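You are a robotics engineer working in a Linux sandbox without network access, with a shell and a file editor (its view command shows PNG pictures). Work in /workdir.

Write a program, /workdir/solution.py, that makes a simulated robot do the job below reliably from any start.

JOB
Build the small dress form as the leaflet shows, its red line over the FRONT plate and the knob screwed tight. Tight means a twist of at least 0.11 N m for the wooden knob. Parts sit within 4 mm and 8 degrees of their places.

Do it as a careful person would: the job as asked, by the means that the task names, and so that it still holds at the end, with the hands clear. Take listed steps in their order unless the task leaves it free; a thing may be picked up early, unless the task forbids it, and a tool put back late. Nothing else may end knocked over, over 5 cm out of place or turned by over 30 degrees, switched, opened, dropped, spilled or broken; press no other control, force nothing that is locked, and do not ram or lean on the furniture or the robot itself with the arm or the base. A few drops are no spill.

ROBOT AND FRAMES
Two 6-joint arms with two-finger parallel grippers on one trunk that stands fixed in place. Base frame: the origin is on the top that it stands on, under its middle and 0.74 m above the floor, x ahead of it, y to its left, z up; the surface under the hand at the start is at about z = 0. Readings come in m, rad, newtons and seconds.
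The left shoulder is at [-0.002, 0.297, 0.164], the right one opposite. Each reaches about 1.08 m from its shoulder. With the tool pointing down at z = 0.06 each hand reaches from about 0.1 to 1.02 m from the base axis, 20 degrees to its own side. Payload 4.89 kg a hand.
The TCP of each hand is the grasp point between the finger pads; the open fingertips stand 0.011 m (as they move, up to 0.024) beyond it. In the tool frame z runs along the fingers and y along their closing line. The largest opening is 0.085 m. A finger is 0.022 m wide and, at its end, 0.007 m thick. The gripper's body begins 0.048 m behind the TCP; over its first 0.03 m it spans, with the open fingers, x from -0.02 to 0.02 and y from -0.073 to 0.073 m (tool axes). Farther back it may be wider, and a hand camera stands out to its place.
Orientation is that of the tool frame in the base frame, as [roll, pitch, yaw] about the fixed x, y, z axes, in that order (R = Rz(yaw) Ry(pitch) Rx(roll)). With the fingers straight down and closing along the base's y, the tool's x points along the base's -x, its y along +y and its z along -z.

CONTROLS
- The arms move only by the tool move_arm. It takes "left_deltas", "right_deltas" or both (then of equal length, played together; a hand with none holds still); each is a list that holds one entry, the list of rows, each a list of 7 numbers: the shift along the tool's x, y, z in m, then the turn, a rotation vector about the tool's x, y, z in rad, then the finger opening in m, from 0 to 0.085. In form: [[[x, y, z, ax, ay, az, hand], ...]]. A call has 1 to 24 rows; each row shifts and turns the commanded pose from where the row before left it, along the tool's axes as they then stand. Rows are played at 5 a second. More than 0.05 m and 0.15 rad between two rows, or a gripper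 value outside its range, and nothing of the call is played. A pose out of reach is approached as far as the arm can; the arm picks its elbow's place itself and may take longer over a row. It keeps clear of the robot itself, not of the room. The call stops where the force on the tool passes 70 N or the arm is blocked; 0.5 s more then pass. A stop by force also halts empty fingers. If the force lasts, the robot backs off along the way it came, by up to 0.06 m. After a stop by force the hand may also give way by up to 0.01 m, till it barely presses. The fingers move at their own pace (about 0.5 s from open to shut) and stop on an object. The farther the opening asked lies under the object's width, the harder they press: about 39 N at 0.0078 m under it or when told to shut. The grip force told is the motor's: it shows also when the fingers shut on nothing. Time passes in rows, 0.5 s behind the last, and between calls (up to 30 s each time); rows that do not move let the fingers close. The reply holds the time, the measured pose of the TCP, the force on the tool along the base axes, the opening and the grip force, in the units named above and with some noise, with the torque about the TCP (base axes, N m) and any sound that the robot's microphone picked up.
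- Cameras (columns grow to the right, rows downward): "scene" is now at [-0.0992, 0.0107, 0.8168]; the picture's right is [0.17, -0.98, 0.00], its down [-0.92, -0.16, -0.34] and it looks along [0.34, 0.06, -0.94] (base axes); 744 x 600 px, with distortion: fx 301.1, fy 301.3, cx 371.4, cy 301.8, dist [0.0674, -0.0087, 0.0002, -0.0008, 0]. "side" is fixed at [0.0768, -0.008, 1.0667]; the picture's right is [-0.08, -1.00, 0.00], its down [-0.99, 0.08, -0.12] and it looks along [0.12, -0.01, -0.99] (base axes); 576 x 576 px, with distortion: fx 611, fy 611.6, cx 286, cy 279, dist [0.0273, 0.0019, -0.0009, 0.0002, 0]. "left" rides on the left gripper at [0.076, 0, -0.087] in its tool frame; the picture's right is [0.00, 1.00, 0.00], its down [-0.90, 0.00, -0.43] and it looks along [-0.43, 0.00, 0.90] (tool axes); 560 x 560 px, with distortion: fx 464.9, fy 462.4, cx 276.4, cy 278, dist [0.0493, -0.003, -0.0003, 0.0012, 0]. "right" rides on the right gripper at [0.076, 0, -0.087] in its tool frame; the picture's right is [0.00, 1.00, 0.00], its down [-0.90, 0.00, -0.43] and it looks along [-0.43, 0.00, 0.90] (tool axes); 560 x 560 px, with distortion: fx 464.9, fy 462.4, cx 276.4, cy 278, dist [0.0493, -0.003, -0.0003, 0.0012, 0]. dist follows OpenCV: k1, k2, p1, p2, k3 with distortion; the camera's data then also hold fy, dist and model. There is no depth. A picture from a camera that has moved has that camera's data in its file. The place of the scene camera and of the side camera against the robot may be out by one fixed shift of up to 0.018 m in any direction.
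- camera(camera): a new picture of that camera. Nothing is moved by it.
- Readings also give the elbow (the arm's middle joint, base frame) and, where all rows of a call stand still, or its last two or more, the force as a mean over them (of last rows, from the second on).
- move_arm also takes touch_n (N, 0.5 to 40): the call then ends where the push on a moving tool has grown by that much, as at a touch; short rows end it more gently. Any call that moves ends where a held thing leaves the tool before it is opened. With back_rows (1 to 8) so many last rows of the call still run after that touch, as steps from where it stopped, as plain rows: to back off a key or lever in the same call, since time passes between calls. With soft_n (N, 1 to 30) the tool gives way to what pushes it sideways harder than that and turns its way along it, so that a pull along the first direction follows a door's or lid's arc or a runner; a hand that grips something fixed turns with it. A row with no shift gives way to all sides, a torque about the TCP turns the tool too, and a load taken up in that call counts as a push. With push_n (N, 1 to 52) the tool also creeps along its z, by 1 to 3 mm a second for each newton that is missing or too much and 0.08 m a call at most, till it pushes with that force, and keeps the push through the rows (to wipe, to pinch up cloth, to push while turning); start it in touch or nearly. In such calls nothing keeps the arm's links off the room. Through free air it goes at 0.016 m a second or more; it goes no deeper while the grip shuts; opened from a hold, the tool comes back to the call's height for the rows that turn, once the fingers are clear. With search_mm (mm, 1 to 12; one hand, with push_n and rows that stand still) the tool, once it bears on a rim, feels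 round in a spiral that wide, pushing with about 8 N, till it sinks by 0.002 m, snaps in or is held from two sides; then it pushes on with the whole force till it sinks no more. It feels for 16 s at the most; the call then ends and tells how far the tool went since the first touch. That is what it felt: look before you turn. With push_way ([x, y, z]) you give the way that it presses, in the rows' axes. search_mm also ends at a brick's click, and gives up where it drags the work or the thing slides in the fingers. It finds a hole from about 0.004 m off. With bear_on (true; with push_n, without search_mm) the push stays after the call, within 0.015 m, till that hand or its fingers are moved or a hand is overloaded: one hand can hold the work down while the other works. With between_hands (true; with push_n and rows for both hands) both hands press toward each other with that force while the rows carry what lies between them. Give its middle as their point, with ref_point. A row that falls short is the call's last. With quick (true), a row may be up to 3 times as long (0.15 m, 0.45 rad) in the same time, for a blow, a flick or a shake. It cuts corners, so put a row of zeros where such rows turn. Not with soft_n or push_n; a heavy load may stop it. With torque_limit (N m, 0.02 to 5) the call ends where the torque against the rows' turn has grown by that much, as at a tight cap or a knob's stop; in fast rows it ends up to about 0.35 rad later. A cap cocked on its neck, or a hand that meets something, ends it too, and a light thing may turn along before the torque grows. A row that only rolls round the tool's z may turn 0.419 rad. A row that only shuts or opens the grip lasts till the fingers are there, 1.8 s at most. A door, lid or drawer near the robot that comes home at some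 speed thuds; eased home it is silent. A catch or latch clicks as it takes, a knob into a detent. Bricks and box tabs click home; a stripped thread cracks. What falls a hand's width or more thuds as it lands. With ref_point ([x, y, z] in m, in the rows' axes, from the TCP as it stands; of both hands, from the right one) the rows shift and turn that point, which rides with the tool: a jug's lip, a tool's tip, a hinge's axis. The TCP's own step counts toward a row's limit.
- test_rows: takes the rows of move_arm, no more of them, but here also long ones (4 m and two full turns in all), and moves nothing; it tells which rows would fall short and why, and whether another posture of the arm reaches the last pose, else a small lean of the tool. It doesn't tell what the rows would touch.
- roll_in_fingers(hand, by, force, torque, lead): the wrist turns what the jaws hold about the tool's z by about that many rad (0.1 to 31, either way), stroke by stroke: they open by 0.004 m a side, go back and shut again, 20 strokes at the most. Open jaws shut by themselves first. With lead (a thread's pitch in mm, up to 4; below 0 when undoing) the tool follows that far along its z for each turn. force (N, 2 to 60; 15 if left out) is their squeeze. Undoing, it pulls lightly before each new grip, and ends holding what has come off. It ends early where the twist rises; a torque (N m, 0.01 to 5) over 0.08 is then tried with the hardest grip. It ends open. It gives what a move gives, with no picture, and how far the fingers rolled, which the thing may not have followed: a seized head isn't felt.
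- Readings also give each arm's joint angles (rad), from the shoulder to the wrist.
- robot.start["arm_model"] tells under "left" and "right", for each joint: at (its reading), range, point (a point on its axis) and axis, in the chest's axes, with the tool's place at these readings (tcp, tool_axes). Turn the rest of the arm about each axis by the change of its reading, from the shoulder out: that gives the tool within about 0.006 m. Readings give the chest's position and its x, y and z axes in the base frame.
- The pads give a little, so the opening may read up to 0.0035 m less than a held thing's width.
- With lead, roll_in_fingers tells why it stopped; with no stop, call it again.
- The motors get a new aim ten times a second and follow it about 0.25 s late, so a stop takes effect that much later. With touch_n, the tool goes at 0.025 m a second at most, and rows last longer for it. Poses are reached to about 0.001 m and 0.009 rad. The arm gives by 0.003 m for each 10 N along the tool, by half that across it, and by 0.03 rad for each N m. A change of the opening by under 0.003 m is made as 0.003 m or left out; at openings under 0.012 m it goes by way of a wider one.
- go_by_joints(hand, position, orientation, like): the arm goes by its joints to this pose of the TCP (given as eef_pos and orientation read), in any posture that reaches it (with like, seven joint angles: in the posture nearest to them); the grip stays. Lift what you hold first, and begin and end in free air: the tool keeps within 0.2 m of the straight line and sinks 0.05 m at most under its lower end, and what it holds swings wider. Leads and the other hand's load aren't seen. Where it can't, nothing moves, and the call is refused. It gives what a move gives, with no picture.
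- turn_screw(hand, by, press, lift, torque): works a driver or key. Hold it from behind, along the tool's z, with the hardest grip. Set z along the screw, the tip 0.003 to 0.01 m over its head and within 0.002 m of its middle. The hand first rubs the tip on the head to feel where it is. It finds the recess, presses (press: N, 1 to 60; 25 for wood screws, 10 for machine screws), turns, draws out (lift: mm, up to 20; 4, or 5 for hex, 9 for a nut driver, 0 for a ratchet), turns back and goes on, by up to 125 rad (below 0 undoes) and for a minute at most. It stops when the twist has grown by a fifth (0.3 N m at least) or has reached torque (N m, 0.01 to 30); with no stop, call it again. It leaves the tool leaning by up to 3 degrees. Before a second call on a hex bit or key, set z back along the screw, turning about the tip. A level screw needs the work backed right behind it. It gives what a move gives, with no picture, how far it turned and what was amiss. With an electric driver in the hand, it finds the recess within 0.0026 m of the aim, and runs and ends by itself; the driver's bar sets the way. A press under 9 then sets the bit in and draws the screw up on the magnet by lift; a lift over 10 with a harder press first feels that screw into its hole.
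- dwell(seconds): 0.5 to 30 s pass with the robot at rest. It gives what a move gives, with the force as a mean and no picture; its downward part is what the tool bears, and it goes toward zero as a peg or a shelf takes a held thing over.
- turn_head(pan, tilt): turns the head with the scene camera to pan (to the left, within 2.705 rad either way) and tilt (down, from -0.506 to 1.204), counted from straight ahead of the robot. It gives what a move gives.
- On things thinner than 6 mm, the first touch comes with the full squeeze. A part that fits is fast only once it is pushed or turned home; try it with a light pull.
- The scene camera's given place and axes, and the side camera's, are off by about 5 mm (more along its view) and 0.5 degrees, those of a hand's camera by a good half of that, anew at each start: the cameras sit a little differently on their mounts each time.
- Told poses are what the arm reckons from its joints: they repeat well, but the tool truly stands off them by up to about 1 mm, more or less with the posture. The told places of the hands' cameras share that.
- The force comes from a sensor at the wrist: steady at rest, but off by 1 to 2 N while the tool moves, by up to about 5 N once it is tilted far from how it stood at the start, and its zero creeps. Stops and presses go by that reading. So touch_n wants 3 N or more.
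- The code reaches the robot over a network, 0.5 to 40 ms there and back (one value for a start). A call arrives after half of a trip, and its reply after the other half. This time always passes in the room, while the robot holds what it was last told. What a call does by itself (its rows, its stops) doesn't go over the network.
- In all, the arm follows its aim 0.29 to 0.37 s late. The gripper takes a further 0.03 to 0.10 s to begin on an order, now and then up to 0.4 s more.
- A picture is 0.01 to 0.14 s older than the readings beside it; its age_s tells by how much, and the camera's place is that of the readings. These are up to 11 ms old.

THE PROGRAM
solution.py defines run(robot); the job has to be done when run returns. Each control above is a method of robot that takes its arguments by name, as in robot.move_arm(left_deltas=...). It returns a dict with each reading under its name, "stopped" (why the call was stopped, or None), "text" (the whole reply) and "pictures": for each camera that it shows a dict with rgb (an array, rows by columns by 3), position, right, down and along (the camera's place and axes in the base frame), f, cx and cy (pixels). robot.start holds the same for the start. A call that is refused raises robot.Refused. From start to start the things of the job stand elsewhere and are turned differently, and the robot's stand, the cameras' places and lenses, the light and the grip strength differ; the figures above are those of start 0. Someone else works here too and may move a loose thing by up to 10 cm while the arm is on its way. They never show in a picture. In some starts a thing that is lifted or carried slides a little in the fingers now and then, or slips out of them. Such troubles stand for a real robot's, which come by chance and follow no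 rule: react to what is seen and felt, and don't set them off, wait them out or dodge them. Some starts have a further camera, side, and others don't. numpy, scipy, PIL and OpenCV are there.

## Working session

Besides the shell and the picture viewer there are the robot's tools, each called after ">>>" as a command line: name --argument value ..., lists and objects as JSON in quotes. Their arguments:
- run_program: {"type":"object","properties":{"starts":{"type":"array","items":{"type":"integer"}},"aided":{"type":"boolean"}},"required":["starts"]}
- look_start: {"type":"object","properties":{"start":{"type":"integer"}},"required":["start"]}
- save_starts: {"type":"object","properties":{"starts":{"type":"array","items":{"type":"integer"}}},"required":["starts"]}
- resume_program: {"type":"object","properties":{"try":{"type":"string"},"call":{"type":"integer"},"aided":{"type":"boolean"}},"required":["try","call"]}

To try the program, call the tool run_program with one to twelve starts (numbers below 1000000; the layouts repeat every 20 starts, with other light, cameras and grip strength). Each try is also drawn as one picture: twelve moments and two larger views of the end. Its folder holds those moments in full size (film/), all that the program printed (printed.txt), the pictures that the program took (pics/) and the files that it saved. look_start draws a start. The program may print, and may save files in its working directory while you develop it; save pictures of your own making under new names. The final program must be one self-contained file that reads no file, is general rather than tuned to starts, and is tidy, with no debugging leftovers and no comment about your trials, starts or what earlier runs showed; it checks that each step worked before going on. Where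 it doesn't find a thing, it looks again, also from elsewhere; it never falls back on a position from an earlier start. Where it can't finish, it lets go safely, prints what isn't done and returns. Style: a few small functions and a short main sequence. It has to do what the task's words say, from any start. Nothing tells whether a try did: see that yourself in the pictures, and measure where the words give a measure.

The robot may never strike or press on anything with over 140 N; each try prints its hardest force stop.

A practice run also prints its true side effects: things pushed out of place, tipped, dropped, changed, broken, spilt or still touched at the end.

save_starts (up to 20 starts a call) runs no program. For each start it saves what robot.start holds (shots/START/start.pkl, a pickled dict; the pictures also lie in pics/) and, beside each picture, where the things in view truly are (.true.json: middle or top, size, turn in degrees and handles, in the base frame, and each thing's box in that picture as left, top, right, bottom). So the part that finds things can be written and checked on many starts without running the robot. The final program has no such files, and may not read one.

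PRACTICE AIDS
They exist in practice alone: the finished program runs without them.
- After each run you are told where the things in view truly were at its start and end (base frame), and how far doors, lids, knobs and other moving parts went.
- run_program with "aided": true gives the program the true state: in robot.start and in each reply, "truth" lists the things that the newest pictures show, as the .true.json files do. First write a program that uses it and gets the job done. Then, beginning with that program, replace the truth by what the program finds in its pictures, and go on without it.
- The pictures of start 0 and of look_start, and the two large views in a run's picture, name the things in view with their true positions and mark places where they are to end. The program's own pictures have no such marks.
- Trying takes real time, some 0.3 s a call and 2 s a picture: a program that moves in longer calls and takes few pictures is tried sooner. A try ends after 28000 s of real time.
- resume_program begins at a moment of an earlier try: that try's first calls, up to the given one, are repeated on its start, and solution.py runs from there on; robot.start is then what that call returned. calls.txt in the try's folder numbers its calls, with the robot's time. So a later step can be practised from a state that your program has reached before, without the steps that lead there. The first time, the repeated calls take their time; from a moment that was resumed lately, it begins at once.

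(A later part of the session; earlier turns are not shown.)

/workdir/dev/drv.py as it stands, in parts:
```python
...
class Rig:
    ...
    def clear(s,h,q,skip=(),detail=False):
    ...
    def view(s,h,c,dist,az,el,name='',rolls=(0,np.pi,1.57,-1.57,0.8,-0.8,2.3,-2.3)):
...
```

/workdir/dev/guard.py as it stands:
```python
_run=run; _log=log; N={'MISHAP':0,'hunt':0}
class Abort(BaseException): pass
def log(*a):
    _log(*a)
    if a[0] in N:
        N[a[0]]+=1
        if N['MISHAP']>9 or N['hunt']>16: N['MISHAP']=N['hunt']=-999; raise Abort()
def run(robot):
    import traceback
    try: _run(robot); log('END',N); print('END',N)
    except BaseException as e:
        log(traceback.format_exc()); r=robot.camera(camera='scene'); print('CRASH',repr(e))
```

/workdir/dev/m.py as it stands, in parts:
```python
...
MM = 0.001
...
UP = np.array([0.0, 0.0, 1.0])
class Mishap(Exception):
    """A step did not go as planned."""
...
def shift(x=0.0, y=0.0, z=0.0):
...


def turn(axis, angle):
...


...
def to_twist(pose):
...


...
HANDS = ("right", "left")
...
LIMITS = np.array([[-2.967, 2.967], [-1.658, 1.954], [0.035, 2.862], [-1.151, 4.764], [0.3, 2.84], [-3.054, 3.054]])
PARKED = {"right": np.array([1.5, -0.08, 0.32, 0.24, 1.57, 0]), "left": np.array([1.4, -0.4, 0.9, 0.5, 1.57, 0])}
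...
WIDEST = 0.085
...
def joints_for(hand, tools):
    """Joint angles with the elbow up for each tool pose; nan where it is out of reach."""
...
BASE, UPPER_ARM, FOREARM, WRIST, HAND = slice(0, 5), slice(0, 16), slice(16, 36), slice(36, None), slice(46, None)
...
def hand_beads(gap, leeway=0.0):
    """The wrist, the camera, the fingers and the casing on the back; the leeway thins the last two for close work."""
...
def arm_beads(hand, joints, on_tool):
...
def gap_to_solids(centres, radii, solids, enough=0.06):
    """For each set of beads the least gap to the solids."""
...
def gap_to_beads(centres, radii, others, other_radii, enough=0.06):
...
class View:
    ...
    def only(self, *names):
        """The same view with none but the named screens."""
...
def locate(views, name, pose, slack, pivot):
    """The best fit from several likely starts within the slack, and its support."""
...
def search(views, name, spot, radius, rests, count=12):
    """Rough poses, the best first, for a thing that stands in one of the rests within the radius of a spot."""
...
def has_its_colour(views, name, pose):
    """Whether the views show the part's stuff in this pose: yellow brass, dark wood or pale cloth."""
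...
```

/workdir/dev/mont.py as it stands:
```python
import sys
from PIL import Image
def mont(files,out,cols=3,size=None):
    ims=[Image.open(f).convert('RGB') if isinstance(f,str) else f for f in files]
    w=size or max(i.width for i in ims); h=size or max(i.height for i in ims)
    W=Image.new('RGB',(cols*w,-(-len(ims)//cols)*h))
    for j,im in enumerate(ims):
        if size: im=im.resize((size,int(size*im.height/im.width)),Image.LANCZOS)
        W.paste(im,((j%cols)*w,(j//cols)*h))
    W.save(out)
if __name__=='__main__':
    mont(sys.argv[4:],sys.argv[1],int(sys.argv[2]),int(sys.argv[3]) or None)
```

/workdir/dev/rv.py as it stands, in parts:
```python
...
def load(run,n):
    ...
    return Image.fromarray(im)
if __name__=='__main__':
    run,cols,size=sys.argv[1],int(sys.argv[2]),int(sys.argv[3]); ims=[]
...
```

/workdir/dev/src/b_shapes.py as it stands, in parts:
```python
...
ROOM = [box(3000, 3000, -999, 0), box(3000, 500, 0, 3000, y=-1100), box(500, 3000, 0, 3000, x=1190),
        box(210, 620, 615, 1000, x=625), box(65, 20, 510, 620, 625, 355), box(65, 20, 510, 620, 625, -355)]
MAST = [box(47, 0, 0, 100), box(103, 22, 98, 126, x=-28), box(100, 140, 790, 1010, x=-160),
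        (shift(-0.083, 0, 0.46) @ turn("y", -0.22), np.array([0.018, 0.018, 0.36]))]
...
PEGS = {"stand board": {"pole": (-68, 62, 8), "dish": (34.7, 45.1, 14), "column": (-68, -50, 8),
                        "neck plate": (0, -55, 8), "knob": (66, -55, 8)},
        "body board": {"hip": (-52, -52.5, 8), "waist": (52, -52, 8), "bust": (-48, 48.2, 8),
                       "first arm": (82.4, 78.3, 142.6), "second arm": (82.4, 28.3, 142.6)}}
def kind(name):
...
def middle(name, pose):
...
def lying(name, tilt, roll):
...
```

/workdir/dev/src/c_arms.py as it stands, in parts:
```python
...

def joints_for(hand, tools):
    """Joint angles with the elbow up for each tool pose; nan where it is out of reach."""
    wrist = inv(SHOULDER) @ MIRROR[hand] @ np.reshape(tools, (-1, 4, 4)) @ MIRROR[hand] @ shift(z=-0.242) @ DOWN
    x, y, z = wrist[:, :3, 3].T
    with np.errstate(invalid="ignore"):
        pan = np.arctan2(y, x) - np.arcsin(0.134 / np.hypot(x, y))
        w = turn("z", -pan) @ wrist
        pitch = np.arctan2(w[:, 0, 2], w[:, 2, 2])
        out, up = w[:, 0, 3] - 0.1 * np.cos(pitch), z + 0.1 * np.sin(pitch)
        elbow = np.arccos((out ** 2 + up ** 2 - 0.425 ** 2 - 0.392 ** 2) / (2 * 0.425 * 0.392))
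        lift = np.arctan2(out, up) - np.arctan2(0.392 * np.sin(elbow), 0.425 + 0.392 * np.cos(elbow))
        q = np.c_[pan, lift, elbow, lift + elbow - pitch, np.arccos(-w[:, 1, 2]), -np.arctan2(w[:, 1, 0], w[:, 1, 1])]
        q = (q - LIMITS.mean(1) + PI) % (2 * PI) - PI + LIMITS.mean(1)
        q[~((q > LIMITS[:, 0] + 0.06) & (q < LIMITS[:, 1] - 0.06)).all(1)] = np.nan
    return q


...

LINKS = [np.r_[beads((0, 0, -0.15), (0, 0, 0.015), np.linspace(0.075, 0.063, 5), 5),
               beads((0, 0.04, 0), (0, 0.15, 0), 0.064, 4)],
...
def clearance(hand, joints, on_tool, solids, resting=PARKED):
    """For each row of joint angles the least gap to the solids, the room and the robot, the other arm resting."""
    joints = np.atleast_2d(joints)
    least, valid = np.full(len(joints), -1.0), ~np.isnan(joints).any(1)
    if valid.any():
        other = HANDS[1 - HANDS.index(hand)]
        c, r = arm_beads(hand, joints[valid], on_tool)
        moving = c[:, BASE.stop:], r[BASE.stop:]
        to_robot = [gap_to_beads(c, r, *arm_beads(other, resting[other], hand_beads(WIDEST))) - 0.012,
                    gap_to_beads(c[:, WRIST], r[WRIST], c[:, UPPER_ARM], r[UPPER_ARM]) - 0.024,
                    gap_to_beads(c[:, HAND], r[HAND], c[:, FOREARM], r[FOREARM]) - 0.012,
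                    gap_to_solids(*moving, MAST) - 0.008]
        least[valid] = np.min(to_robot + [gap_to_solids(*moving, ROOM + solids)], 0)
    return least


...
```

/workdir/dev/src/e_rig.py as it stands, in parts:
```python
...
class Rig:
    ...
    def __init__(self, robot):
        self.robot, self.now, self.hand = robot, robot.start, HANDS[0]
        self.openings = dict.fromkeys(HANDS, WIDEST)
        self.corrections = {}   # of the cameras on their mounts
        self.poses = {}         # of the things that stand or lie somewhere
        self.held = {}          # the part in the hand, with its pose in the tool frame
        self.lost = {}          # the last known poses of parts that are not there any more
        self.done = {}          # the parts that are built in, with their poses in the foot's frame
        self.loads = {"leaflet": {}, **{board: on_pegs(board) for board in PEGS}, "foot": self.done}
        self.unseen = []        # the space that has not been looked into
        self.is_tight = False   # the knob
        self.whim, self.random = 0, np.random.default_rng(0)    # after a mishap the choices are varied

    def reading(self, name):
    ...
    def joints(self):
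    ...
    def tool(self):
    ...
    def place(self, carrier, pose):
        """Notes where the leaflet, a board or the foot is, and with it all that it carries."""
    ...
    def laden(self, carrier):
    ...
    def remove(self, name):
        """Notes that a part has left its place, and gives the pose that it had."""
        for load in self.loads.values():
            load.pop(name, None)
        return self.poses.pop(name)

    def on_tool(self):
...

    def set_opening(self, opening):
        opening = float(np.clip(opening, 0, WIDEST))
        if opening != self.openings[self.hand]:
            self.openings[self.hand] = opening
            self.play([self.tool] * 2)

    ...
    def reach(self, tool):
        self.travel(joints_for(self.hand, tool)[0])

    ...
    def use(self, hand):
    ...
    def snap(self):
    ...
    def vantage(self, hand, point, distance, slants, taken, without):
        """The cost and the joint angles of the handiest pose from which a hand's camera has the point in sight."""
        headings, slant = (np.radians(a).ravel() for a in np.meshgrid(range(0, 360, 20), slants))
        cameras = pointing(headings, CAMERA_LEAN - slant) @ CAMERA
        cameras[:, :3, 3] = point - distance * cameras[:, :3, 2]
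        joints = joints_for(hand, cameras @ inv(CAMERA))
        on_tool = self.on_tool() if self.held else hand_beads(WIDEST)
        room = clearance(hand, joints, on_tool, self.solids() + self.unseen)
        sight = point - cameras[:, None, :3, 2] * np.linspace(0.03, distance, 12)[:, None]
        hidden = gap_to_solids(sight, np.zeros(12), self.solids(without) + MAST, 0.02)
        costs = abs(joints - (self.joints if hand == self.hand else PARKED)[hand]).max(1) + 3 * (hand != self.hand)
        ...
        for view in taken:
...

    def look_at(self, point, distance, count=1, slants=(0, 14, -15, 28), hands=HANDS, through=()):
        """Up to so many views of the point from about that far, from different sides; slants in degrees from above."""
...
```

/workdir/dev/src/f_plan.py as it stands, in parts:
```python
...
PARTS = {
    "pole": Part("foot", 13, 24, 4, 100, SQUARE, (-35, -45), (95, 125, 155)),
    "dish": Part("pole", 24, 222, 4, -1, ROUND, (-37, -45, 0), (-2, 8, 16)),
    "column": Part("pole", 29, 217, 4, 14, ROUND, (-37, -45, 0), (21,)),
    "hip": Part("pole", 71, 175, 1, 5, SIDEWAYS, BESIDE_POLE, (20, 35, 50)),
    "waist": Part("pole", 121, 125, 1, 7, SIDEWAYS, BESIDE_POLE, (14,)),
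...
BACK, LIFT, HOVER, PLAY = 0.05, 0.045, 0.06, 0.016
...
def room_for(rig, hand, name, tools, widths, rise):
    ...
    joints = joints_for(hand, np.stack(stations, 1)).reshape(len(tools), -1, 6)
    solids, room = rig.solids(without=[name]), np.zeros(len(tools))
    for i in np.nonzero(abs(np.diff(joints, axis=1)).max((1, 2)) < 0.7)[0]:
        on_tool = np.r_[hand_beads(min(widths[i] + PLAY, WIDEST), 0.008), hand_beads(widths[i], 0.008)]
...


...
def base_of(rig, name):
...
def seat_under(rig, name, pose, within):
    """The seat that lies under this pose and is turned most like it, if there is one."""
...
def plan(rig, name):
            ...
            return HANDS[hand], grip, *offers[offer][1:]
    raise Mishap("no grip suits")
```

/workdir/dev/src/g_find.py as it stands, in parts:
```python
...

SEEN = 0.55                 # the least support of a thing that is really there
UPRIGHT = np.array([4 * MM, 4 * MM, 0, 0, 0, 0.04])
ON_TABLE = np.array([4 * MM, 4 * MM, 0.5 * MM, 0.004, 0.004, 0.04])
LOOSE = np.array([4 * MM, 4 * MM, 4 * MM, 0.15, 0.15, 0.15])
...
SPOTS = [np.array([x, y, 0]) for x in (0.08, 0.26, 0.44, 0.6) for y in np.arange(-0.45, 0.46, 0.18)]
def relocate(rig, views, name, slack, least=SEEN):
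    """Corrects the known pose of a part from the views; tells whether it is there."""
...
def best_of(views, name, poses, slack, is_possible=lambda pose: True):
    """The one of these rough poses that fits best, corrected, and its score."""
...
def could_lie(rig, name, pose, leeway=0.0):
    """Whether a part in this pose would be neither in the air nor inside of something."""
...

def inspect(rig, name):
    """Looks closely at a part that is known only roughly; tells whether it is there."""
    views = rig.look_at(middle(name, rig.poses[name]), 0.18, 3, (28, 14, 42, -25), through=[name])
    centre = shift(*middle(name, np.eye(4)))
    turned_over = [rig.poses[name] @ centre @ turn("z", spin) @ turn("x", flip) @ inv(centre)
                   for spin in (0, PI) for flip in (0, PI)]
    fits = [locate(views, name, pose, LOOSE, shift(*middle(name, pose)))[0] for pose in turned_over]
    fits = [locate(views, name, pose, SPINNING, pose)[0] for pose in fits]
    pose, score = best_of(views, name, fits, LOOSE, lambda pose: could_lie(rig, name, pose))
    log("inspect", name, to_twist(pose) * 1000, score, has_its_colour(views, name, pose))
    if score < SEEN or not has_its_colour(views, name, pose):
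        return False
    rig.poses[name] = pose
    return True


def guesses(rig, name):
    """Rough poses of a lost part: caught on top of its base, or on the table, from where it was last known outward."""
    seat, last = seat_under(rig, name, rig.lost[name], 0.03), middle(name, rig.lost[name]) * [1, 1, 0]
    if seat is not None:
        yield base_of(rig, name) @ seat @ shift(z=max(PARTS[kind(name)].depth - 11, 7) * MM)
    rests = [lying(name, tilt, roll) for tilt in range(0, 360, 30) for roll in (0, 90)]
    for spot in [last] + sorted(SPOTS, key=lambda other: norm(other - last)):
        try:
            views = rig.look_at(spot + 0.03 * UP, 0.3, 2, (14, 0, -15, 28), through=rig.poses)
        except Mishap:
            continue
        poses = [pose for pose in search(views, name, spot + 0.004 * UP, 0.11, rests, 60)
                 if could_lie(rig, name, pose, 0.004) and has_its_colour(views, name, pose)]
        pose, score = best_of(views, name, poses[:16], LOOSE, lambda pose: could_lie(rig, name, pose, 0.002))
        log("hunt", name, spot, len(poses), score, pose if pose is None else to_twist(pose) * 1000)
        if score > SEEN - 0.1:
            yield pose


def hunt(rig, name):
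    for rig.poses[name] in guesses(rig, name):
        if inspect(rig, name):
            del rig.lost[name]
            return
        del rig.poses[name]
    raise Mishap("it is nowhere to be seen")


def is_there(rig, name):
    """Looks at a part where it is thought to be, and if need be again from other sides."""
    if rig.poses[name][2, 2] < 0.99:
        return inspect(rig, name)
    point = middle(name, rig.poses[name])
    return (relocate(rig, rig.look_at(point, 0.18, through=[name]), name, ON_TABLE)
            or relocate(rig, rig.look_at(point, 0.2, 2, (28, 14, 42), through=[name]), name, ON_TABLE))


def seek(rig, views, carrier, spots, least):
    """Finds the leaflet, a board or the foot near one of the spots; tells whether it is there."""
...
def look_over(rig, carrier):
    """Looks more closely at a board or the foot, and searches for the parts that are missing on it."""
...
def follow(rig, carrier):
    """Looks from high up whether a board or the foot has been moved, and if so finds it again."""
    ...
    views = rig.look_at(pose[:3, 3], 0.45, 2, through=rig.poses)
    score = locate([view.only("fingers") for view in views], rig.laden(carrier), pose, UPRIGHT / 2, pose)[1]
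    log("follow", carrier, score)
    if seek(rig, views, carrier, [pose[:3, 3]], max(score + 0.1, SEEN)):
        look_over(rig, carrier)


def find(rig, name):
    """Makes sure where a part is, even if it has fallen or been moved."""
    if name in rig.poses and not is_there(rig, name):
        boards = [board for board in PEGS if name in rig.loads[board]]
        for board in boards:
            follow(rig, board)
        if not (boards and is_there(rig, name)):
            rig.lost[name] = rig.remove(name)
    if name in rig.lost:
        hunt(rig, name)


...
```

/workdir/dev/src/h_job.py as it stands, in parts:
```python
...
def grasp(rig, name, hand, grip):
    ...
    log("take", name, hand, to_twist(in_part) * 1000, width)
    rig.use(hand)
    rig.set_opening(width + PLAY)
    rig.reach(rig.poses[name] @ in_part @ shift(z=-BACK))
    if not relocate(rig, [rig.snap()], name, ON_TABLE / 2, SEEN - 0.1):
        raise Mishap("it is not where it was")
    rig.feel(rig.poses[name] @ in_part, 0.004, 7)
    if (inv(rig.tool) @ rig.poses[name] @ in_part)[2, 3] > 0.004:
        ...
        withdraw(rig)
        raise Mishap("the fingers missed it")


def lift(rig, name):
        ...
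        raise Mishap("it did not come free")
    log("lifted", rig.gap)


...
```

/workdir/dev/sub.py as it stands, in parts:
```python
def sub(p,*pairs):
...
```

View /workdir/pics/a.png

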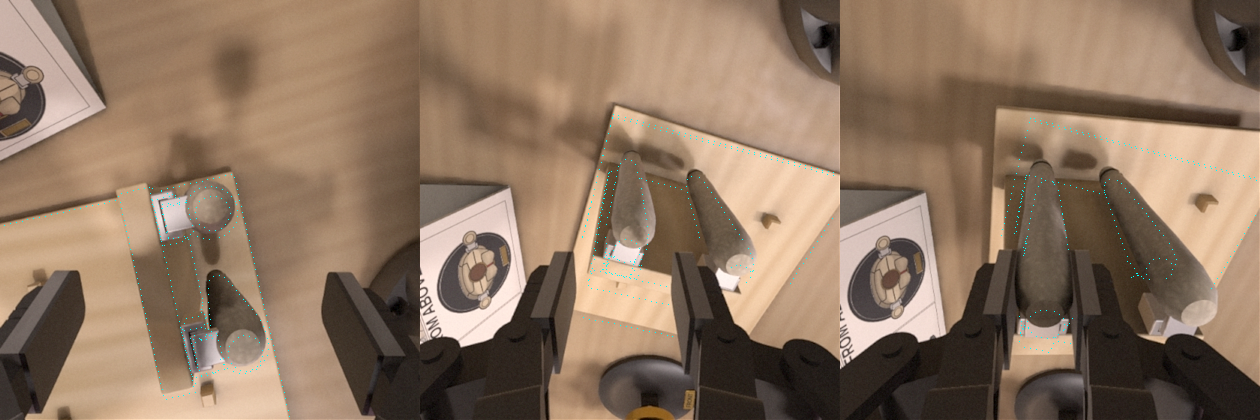

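```bash
cd /workdir/runs; grep -v -E "^travel|^snap|^plan|^peep|^gap" 018_start8/log.txt | awk '/===== pole/{f=1} f' | grep -n -B7 -A3 MISHAP | cut -c1-140 | head -80; grep -E "^seated|^seat " 018_start0/log.txt | cut -c1-100
```

```text
27-relocate dish [ 0.028  0.192  0.437 -0.99  -2.661 -2.933] 0.948 True
28-seated dish [ 0.028  0.192  0.437 -0.99  -2.661 -2.933] 0 0
29-===== column 263.000
30-relocate column [-0.4    0.155  0.084  0.014  0.019  0.053] 0.868 True
31-take column right [   7.6    5.1   39.9 2695.   817.5 -901.7] 0.028
32-relocate column [ 0.055  0.199 -0.003  0.119  0.159  0.386] 0.809 True
33-short by [ 1.4 -0.1 10.6 -0.7  1.1  3.4]
34:MISHAP the fingers met something
35-relocate column [ 0.067 -0.008  0.016  0.02   0.034 -0.578] 0.877 True
36-take column right [   7.6    5.1   39.9 2695.   817.5 -901.7] 0.028
37-relocate column [ 0.059  0.212 -0.055  0.072  0.252 -0.074] 0.813 True
38-short by [-0.1  0.1 10.3  2.9 -4.1 -1.8]
39:MISHAP the fingers met something
40-relocate column [-0.145 -0.337  0.11   0.59   0.565  1.562] 0.893 True
41-take column right [   7.6    5.1   39.9 2695.   817.5 -901.7] 0.028
42-relocate column [-0.042  0.058  0.018  0.094  0.149 -0.652] 0.834 True
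43-short by [ 0.6 -0.4 10.3  3.5  2.7  0.1]
44:MISHAP the fingers met something
45-relocate column [ 0.094  0.089  0.039  0.028  0.025 -1.711] 0.862 True
46-take column right [   7.6    5.1   39.9 2695.   817.5 -901.7] 0.028
47-relocate column [ 0.294  0.299 -0.054  0.044  0.25  -0.077] 0.817 True
48-short by [-0.3 -0.4  9.6 -1.7  1.5 -0.2]
49:MISHAP the fingers met something
50-relocate column [-0.248 -0.482  0.14   0.539  0.225  0.416] 0.881 True
51-take column right [   5.1    7.6   39.9 2403.4 1284.6 -804.2] 0.028
52-relocate column [ 0.05   0.216 -0.128 -0.147  0.119  0.868] 0.839 True
53-short by [ 0.6 -0.1 28.2  0.9  2.3 -0.6]
54:MISHAP the fingers met something
55-relocate column [-0.291 -0.054  0.039  0.028  0.025 -2.976] 0.863 True
56-take column left [   9.     1.8   39.9 2907.6  286.4 -972.9] 0.028
57-relocate column [ 2.321 -0.015  0.019  0.002  0.089 -0.057] 0.825 True
--
75-set down True [ 0.8  1.5  0.8  5.8 -0.1  2. ]
76-relocate hip [ 0.3 -0.1 -0.1 -0.6 -0.3 -5.7] 0.757 True
77-take hip left [    6.8     1.4    28.1 -2987.8     0.    970.8] 0.054
78-relocate hip [ 0.3  0.4  0.1 -0.2  0.1  6.8] 0.776 True
79-lifted 0.054
80-in hand hip [-1.1  0.1  0.4 -8.1  2.1  3.6] 0.858
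81-base pole [ 0.2 -1.1 -0.1 19.6  7.3 10.3] 0.793
82:MISHAP there is no free way for the arm
83-in hand hip [ 0.4 -0.8  0.  -0.9  1.3  5. ] 0.785
84-touch 6
85-set down True [0.1 0.6 5.5 4.9 0.1 3.7]
--
202-touch 9
203-seat -0.480 [ 0.5 -0.2  1.4]
204-relocate second arm [ -0.6  -6.1   0.5   1.8 -24.9 -51. ] 0.850 True
205-seated second arm [ -0.6  -6.1   0.5   1.8 -24.9 -51. ] 0 0
206-===== first arm 1249.200
207-relocate first arm [ -0.9  -1.8  -0.1   2.1  -2.2 -57.6] 0.758 True
208-seated first arm [ -0.9  -1.8  -0.1   2.1  -2.2 -57.6] 0 0
209:END {'MISHAP': 6, 'hunt': 0}
seat -0.535 [1.1 1.8 3.3]
seated pole [ 0.1  0.2 -0.  -0.1 -5.7 14.7] 0 0
seat 1.198 [ 0.7 -1.5 -1.1]
seated dish [ 0.2  0.2  0.4  1.9  0.8 -9.3] 0 0
seat 0.507 [0.8 0.9 1.7]
seated column [-0.8  0.3 -0.1  1.8 -4.2  3.5] 0 0
seat -0.279 [0.5 1.7 2.3]
seated hip [-0.5  0.8  0.2  4.8  5.1 31.9] 0.800 0.000
seat 0.716 [-0.5  0.5  1.4]
seated waist [ 0.6  1.1  0.  -3.1  5.1  8.7] 0.000 -0.800
seat 0.038 [-0.3 -0.4  0.5]
seated bust [ 0.836  1.57   0.032 -0.235  3.297  2.195] 0.000 -0.800
seat 0.568 [ 0.  -0.7  0.4]
seated neck plate [ 1.418 -0.789 -0.178  1.004  1.58   3.504] 0 0
seated knob [-1.099  2.053  0.125  3.441  1.889 -3.154] 0 0
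seat -0.762 [ 0.1 -0.4  1.8]
seated first arm [  0.   -1.1   0.6   5.  -31.3 -66.6] 0 0
seat -1.333 [0.  0.5 1.6]
seated second arm [ -2.1  -4.9   0.7   3.5 -43.2 -42.4] 0 0
seated first arm [  0.4  -1.3  -0.    2.2  -9.8 -38.3] 0 0
```

```bash
cd /workdir/dev; grep -B6 "no free way" ../runs/018_start8/log.txt | cut -c1-150; grep -n -B8 "short by" ../runs/018_start8/log.txt | grep -E "snap|short" | tr '\n' ';' | cut -c1-600; cat > t27.py <<'E'
from rv import *
def parts(hand,Q,on,poses,name):
    other=HANDS[1-HANDS.index(hand)]; c,r=arm_beads(hand,Q,on); mv=c[:,5:],r[5:]
    co,ro=arm_beads(other,PARKED[other],hand_beads(WIDEST)); dd=norm(c[0][:,None]-co[0][None],axis=2)-r[:,None]-ro
    d={'other':gap_to_beads(c,r,co,ro),'self':gap_to_beads(c[:,WRIST],r[WRIST],c[:,UPPER_ARM],r[UPPER_ARM]),
       'fore':gap_to_beads(c[:,HAND],r[HAND],c[:,FOREARM],r[FOREARM]),'mast':gap_to_solids(*mv,MAST),'room':gap_to_solids(*mv,ROOM)}
    return {k:round(v[0]*1000) for k,v in d.items()},np.unravel_index(dd.argmin(),dd.shape)
if __name__=='__main__':
  for n,z in ((int(sys.argv[1]),0.040),(int(sys.argv[2]),0.022)):
    d=load('18.8',n); T=d['tool']@shift(z=z); print(parts(d['hand'],joints_for(d['hand'],T),hand_beads(0.044),d['poses'],'column'))
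E
```

```text
peep [101 131  96  66  86 111 147 166 159 138  70   0   0 101 164 142 181] [1 1 1 1 0 0 0 0 1 1 1 1 0 0 0 0 1]
travel left [1.143 0.335 1.142 0.885 1.718 2.969] [0.036 0.036] 3
snap 55 534.100
in hand hip [-1.1  0.1  0.4 -8.1  2.1  3.6] 0.858
base pole [ 0.2 -1.1 -0.1 19.6  7.3 10.3] 0.793
travel left [nan nan nan nan nan nan] [ 0.036 -1.   ] None
MISHAP there is no free way for the arm
119-snap 32 273.100;124-snap 33 282.900;126:short by [ 1.4 -0.1 10.6 -0.7  1.1  3.4];129-snap 34 296.600;134-snap 35 306.300;136:short by [-0.1  0.1 10.3  2.9 -4.1 -1.8];139-snap 36 320.200;144-snap 37 330.400;146:short by [ 0.6 -0.4 10.3  3.5  2.7  0.1];149-snap 38 344.200;154-snap 39 353.800;156:short by [-0.3 -0.4  9.6 -1.7  1.5 -0.2];159-snap 40 367.900;164-snap 41 377.900;166:short by [ 0.6 -0.1 28.2  0.9  2.3 -0.6];
```

```bash
cd /workdir/dev; python t27.py 33 41; python - <<'E'
from rv import *
d=load('18.8',55); P=d['poses']; H=d['held']['hip']; print(to_twist(d['tool'])*1000)
for h in (0,.05,.1,.15,.175,.187,.21,.235):
    T=P['pole']@shift(z=.071+h)@inv(H); 
    import m; L=m.LIMITS.copy(); m.LIMITS[5]=[-3.3,3.3]; print(h,joints_for('left',T)); m.LIMITS[:]=L
E
```

```text
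({'other': 26, 'self': 60, 'fore': 60, 'mast': 47, 'room': 33}, (np.int64(110), np.int64(1)))
({'other': 28, 'self': 60, 'fore': 60, 'mast': 60, 'room': 47}, (np.int64(95), np.int64(1)))
[  167.4     -55.3     347.6   -2073.361  1680.767   618.338]
0 [[1.161 0.384 1.696 1.485 1.707 2.984]]
0.05 [[1.162 0.33  1.631 1.365 1.707 2.985]]
0.1 [[1.164 0.29  1.551 1.245 1.706 2.987]]
0.15 [[1.165 0.263 1.455 1.122 1.705 2.988]]
0.175 [[1.166 0.255 1.401 1.06  1.705 2.988]]
0.187 [[1.166 0.252 1.374 1.03  1.705 2.988]]
0.21 [[1.166 0.249 1.319 0.972 1.704 2.989]]
0.235 [[1.167 0.25  1.254 0.908 1.704 2.989]]
```

```bash
cd /workdir/dev; cat > z.py <<'E'
from sub import sub
sub('src/c_arms.py',
("np.linspace(0.075, 0.063, 5), 5),","np.linspace(0.083, 0.063, 5), 5),"),
("hand_beads(WIDEST))) - 0.012,","hand_beads(WIDEST))) - 0.024,"),
('''def joints_for(hand, tools):
    """Joint angles with the elbow up for each tool pose; nan where it is out of reach."""''','''def joints_for(hand, tools, margin=0.14):
    """Joint angles with the elbow up for each tool pose; nan where they do not keep the margin to their limits."""'''),
("(q > LIMITS[:, 0] + 0.06) & (q < LIMITS[:, 1] - 0.06)","(q > LIMITS[:, 0] + margin) & (q < LIMITS[:, 1] - margin)"))
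sub('src/e_rig.py',
("joints_for(self.hand, tool)[0])","joints_for(self.hand, tool, 0.03)[0])"),
("on_tool = self.on_tool() if self.held else hand_beads(WIDEST)","on_tool = self.on_tool() if self.held else np.concatenate([hand_beads(gap) for gap in (0.02, 0.05, WIDEST)])"),
('''        self.done = {} ''','''        self.former = {}        # the poses from which parts have been taken
        self.shunned = []       # the tool poses of grips that have failed
        self.done = {} '''),
('''        return self.poses.pop(name)
''','''        self.former[name] = self.poses.pop(name)
        return self.former[name]
'''),
('''    def set_opening(''','''    def load(self):
        """The downward force on the resting tool."""
        self.now = self.robot.dwell(seconds=0.5)
        return -self.reading("force")[2]

    def set_opening('''))
sub('src/f_plan.py',
('''    solids, room = rig.solids(without=[name]), np.zeros(len(tools))
''','''    for failed in rig.shunned:
        joints[norm((tools - failed) * [0.04, 0.04, 0.04, 1], axis=(1, 2)) < 0.025] = np.nan
    solids, room = rig.solids(without=[name]), np.zeros(len(tools))
'''),
('''    raise Mishap("no grip suits")''','''    rig.shunned.clear()
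    raise Mishap("no grip suits")'''))
s=open('src/g_find.py').read()
a=s.index('    log("inspect"'); b=s.index('def is_there(')
s=s[:a]+'''    log("inspect", name, to_twist(pose) * 1000, score, has_its_colour(views, name, pose))
    return pose, score * has_its_colour(views, name, pose)


def guesses(rig, name):
    """Rough poses of a lost part: where it came from, on top of its base, or on the table, the nearest first."""
    seat, last = seat_under(rig, name, rig.lost[name], 0.03), middle(name, rig.lost[name]) * [1, 1, 0]
    if 0 < norm(rig.lost[name] - rig.former[name]) and norm((rig.lost[name] - rig.former[name])[:2, 3]) < 0.02:
        yield rig.former[name]
    if seat is not None:
        yield base_of(rig, name) @ seat @ shift(z=max(PARTS[kind(name)].depth - 11, 7) * MM)
    rests = [lying(name, tilt, roll) for tilt in range(0, 360, 30) for roll in (0, 90)]
    for spot in [last] + sorted(SPOTS, key=lambda other: norm(other - last)):
        try:
            views = rig.look_at(spot + 0.03 * UP, 0.3, 2, (14, 0, -15, 28), through=rig.poses)
        except Mishap:
            continue
        poses = [pose for pose in search(views, name, spot + 0.004 * UP, 0.11, rests, 60)
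                 if could_lie(rig, name, pose, 0.004) and has_its_colour(views, name, pose)]
        pose, score = best_of(views, name, poses[:16], LOOSE, lambda pose: could_lie(rig, name, pose, 0.002))
        log("hunt", name, spot, len(poses), score, pose if pose is None else to_twist(pose) * 1000)
        if score > SEEN - 0.1:
            yield pose


def hunt(rig, name):
    """Searches for a lost part till it is found beyond doubt, or else takes the best find."""
    finds = []
    for guess in guesses(rig, name):
        finds.append(inspect(rig, name, guess))
        if finds[-1][1] > SURE:
            break
    pose, score = max(finds, key=lambda found: found[1], default=(None, 0))
    if score < SEEN:
        raise Mishap("it is nowhere to be seen")
    rig.poses[name] = pose
    del rig.lost[name]


'''+s[b:]
open('src/g_find.py','w').write(s)
sub('src/g_find.py',
('''SEEN = 0.55                 # the least support of a thing that is really there
''','''SEEN, SURE = 0.55, 0.7      # the least support of a thing that is really there, and more than chance gives
'''),
('''def inspect(rig, name):
    """Looks closely at a part that is known only roughly; tells whether it is there."""
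    views = rig.look_at(middle(name, rig.poses[name]), 0.18, 3, (28, 14, 42, -25), through=[name])
    centre = shift(*middle(name, np.eye(4)))
    turned_over = [rig.poses[name] @ centre @ turn("z", spin) @ turn("x", flip) @ inv(centre)
                   for spin in (0, PI) for flip in (0, PI)]
''','''def inspect(rig, name, guess):
    """Looks closely at a part that is known only roughly; gives its pose and the score."""
    rig.poses[name] = guess
    views = rig.look_at(middle(name, guess), 0.18, 3, (28, 14, 42, -25), through=[name])
    del rig.poses[name]
    centre = shift(*middle(name, np.eye(4)))
    turned_over = [guess @ centre @ turn("z", spin) @ turn("x", flip) @ inv(centre)
                   for spin in (0, PI) for flip in (0, PI)]
'''),
('''    if rig.poses[name][2, 2] < 0.99:
        return inspect(rig, name)
''','''    if rig.poses[name][2, 2] < 0.99:
        rig.poses[name], score = inspect(rig, name, rig.poses[name])
        return score > SURE
'''),
('''    score = locate([view.only("fingers") for view in views], rig.laden(carrier), pose, UPRIGHT / 2, pose)[1]
    log("follow", carrier, score)
    if seek(rig, views, carrier, [pose[:3, 3]], max(score + 0.1, SEEN)):
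        look_over(rig, carrier)
''','''    nearby, score = locate([view.only("fingers") for view in views], rig.laden(carrier), pose, UPRIGHT, pose)
    log("follow", carrier, to_twist(inv(pose) @ nearby) * 1000, score)
    if seek(rig, views, carrier, [pose[:3, 3]], max(score + 0.1, SEEN)):
        look_over(rig, carrier)
    elif score > SEEN:
        rig.place(carrier, nearby)
'''),
('''    if name in rig.poses and not is_there(rig, name):
        boards = [board for board in PEGS if name in rig.loads[board]]
        for board in boards:
            follow(rig, board)
        if not (boards and is_there(rig, name)):
            rig.lost[name] = rig.remove(name)
''','''    for board in PEGS:
        if name in rig.loads[board]:
            if not rig.whim and is_there(rig, name):
                return
            follow(rig, board)
    if name in rig.poses and not is_there(rig, name):
        rig.lost[name] = rig.remove(name)
'''))
sub('src/h_job.py',
('''    rig.use(hand)
    rig.set_opening(width + PLAY)
    rig.reach(rig.poses[name] @ in_part @ shift(z=-BACK))
    if not relocate(rig, [rig.snap()], name, ON_TABLE / 2, SEEN - 0.1):
        raise Mishap("it is not where it was")
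''','''    rig.shunned.append(rig.poses[name] @ in_part)
    rig.use(hand)
    rig.set_opening(width + PLAY)
    rig.reach(rig.poses[name] @ in_part @ shift(z=-BACK))
    if not relocate(rig, [rig.snap()], name, ON_TABLE / 2, SEEN - 0.1 * rig.whim):
        raise Mishap("it is not where it was")
    rig.tare = rig.load()
'''),
('''        raise Mishap("the fingers missed it")
''','''        raise Mishap("the fingers missed it")
    rig.shunned.pop()
'''),
('''    log("lifted", rig.gap)''','''    log("lifted", name, rig.gap, rig.load() - rig.tare)'''))
E
python z.py; ./mk.sh guard.py; grep -n "def is_there" -A10 src/g_find.py
(OMP_NUM_THREADS=1 timeout 560 python tplan.py 1 2 3 4 5 6 7 8 9 10 > o1.txt 2>&1 &) ; OMP_NUM_THREADS=1 timeout 560 python tplan.py 11 12 13 14 15 16 17 18 19 20 > o2.txt 2>&1; cat o1.txt o2.txt | sed 's/ >[-0-9.,]*/>/g'
```

```text
92:def is_there(rig, name):
93-    """Looks at a part where it is thought to be, and if need be again from other sides."""
94-    if rig.poses[name][2, 2] < 0.99:
95-        rig.poses[name], score = inspect(rig, name, rig.poses[name])
96-        return score > SURE
97-    point = middle(name, rig.poses[name])
98-    return (relocate(rig, rig.look_at(point, 0.18, through=[name]), name, ON_TABLE)
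99-            or relocate(rig, rig.look_at(point, 0.2, 2, (28, 14, 42), through=[name]), name, ON_TABLE))
100-
101-
102-def seek(rig, views, carrier, spots, least):
1 pole r178/-35|dish l211/-37|colu l99/-37|hip l83/-36|wais r263/-36|bust l263/0|neck r76/0|knob r54/15*>|knob r207/0|firs l97/0|seco l248/0 91s
2 pole r180/-35|dish r348/-37|colu l101/-37|hip l265/15>|hip l71/65|wais r265/-36|bust l265/0|neck r191/0|knob r101/15*>|knob r280/0|firs l70/0|seco l250/0 68s
3 pole r178/-35|dish r211/-37|colu l99/-37|hip l269/15>|hip r1/-31|wais r269/-45|bust l269/0|neck r189/0|knob r76/15*>|knob l170/0|firs l74/0|seco l254/0 75s
4 pole r180/-35|dish r348/-37|colu l101/-37|hip l272/15>|hip l251/-36|wais r92/55|bust l272/0|neck r191/0|knob r281/0|firs l77/0|seco l257/0 43s
5 pole r93/-35|dish r217/-37|colu l82/-37|hip l275/15>|hip r39/-36|wais r275/-36|bust l275/0|neck r82/0|knob l15/0|firs l80/0|seco l260/0 42s
6 pole r180/-35|dish r213/-37|colu l101/-37|hip l269/15>|hip l269/-36|wais r89/55|bust l269/0|neck r191/0|knob r78/15*>|knob r43/0|firs l74/0|seco l254/0 70s
7 pole r180/-35|dish r348/-37|colu l78/-37|hip l284/15>|hip l269/-31|wais l284/-12>|wais l271/-36|bust l284/0|neck r191/0|knob l348/15*>|knob l116/0|firs l89/0|seco l89/0 84s
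11 pole r180/-35|dish r123/-45|colu l101/-37|hip l268/0>|hip l146/-31|wais r268/-36|bust r268/-12|neck r191/0|knob r101/15*>|knob r258/0|firs l73/0|seco l253/0 74s
12 pole r180/-35|dish r348/-37|colu l101/-37|hip l271/15>|hip l269/-36|wais r271/-45|bust l91/0|neck r123/-12|knob r236/0|firs l76/0|seco l256/0 44s
13 pole r180/-35|dish r348/-37|colu l281/45*>|colu l269/-37|hip r297/-36>|hip l228/-36|wais l297/-36|bust l297/0|neck r78/0|knob r78/15*>|knob r88/0|firs r131/0|seco l102/0 81s
14 pole r180/-35|dish r213/-37|colu l101/-37|hip l272/15>|hip l269/-36|wais r92/55|bust l92/0|neck r191/0|knob r326/0|firs l77/0|seco l257/0 44s
15 pole r180/-35|dish l33/-37|colu l101/-30*>|colu l280/-37|hip r264/-31|wais r264/-45|bust l264/0|neck r78/0|knob r101/15*>|knob r36/0|firs l69/0|seco l249/0 78s
16 pole r178/-35|dish r211/-37|colu l99/-37|hip l291/0>|hip l269/-36|wais r291/-45>|wais r200/-36|bust l291/0|neck r99/0|knob r76/15*>|knob r13/0|firs r125/0|seco l96/0 62s
17 pole r180/-35|dish r348/-37|colu l101/-37|hip l271/15>|hip l269/-36|wais r271/-36|bust l91/0|neck r191/0|knob l348/15*>|knob l33/0|firs l76/0|seco l256/0 84s
18 pole r178/-35|dish r211/-37|colu l99/-37|hip l267/15>|hip r1/-31|wais r267/-36|bust l267/0|neck r76/0|knob r9/15*>|knob l170/0|firs l72/0|seco l252/0 80s
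```

```bash
cd /workdir/dev; ls; wc -l src/*; cat mk.sh; cat guard.py; cat aid.py
```

```text
P1.pkl
P2.pkl
P3.pkl
P4.pkl
aid.py
aid_survey.py
base0.py
cam0.py
devfit.py
drv.py
e1.py
e2.py
e3.py
e4.py
e5.py
e6.py
e7.py
f1.py
f2.py
f3.py
f3b.py
f4.py
f4b.py
f5.py
fb.py
feas.py
feas.txt
guard.py
kin0.py
kin1.py
m.py
m_t25.py
mk.sh
mont.py
o1.txt
o2.txt
r.py
res.py
rv.py
show.py
src
src_v1
src_v2
sub.py
t.py
t10.py
t11.py
t12.py
t13.py
t14.py
t15.py
t16.py
t17.py
t18.py
t19.py
t2.py
t20.py
t21.py
t22.py
t23.py
t24.py
t25.py
t26.py
t27.py
t3.py
t4.py
t5.py
t6.py
t7.py
t8.py
t9.py
tplan.py
tr.py
vis1.py
world1.py
x1.py
x2.py
z.py
   70 src/a_geometry.py
  172 src/b_shapes.py
  178 src/c_arms.py
  236 src/d_vision.py
  175 src/e_rig.py
  195 src/f_plan.py
  236 src/g_find.py
  225 src/h_job.py
 1487 total
#!/bin/bash
cd /workdir/dev; cat src/?_*.py > m.py; cat aid.py >> m.py; cat m.py "$@" > ../solution.py
_run=run; _log=log; N={'MISHAP':0,'hunt':0}
class Abort(BaseException): pass
def log(*a):
    _log(*a)
    if a[0] in N:
        N[a[0]]+=1
        if N['MISHAP']>9 or N['hunt']>16: N['MISHAP']=N['hunt']=-999; raise Abort()
def run(robot):
    import traceback
    try: _run(robot); log('END',N); print('END',N)
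    except BaseException as e:
        log(traceback.format_exc()); r=robot.camera(camera='scene'); print('CRASH',repr(e))

# ---- dev hooks
import pickle,time
np.set_printoptions(precision=3,suppress=True,linewidth=220)
LOG=open('log.txt','a') if __name__!='m' else None
def log(*a):
    f=lambda x: ('%.3f'%x if isinstance(x,(float,np.floating)) else np.array2string(x,precision=1 if abs(x).max()>4 else 3) if isinstance(x,np.ndarray) and x.ndim and x.size else x)
    print(*map(f,a),flush=True,file=LOG)
NAMES={'iron foot':'foot','square pole':'pole','pin dish':'dish','wooden column':'column','hip piece':'hip','waist piece':'waist','bust piece':'bust','neck plate':'neck plate','wooden knob':'knob','dress form leaflet':'leaflet','body parts board':'body board','stand parts board':'stand board','arm':'first arm'}
def true_poses(things):
    out={}
    for t in things['things'] if isinstance(things,dict) else things:
        if t['name'] not in NAMES: continue
        n=NAMES[t['name']]; n='second arm' if n in out else n
        T=shift(*t['centre'])@turn('z',np.radians(t['yaw']))
        if kind(n)=='arm': T=T@turn('y',np.radians(t['tilt']))@shift(.0033,0,.061)
        else: T=T@turn('x',-np.radians(t['tilt']))@shift(0,{'hip':-.0023,'bust':.0034}.get(n,0),-t['size'][2]/2)
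        out[n]=T
    return out
_snap=Rig.snap; COUNT=[0]
def snap(self):
    cam=self.robot.camera; box={}
    class Spy:
        def camera(s,**k): box['r']=cam(**k); return box['r']
    robot,self.robot=self.robot,Spy(); v=_snap(self); self.robot=robot; COUNT[0]+=1
    pic={k:x for k,x in v.picture.items() if k!='rgb'}; pic['png']=cv2.imencode('.png',v.picture['rgb'])[1]
    pickle.dump(dict(picture=pic,pose=v.pose,tool=self.tool,gap=self.reading('finger_gap'),hand=self.hand,poses=dict(self.poses),held=dict(self.held),done=list(self.done),lost=dict(self.lost),truth=box['r'].get('truth'),corr=dict(self.corrections),time=self.now['time']),open('v%03d.pkl'%COUNT[0],'wb'))
    log('snap',COUNT[0],self.now['time']); return v
Rig.snap=snap
_play=Rig.play
def play(self,poses,**o):
    r=_play(self,poses,**o)
    if r: log('stopped:',r)
    for k in self.now:
        if 'sound' in k or 'heard' in k: log('SOUND',k,self.now[k])
    return r
Rig.play=play
```

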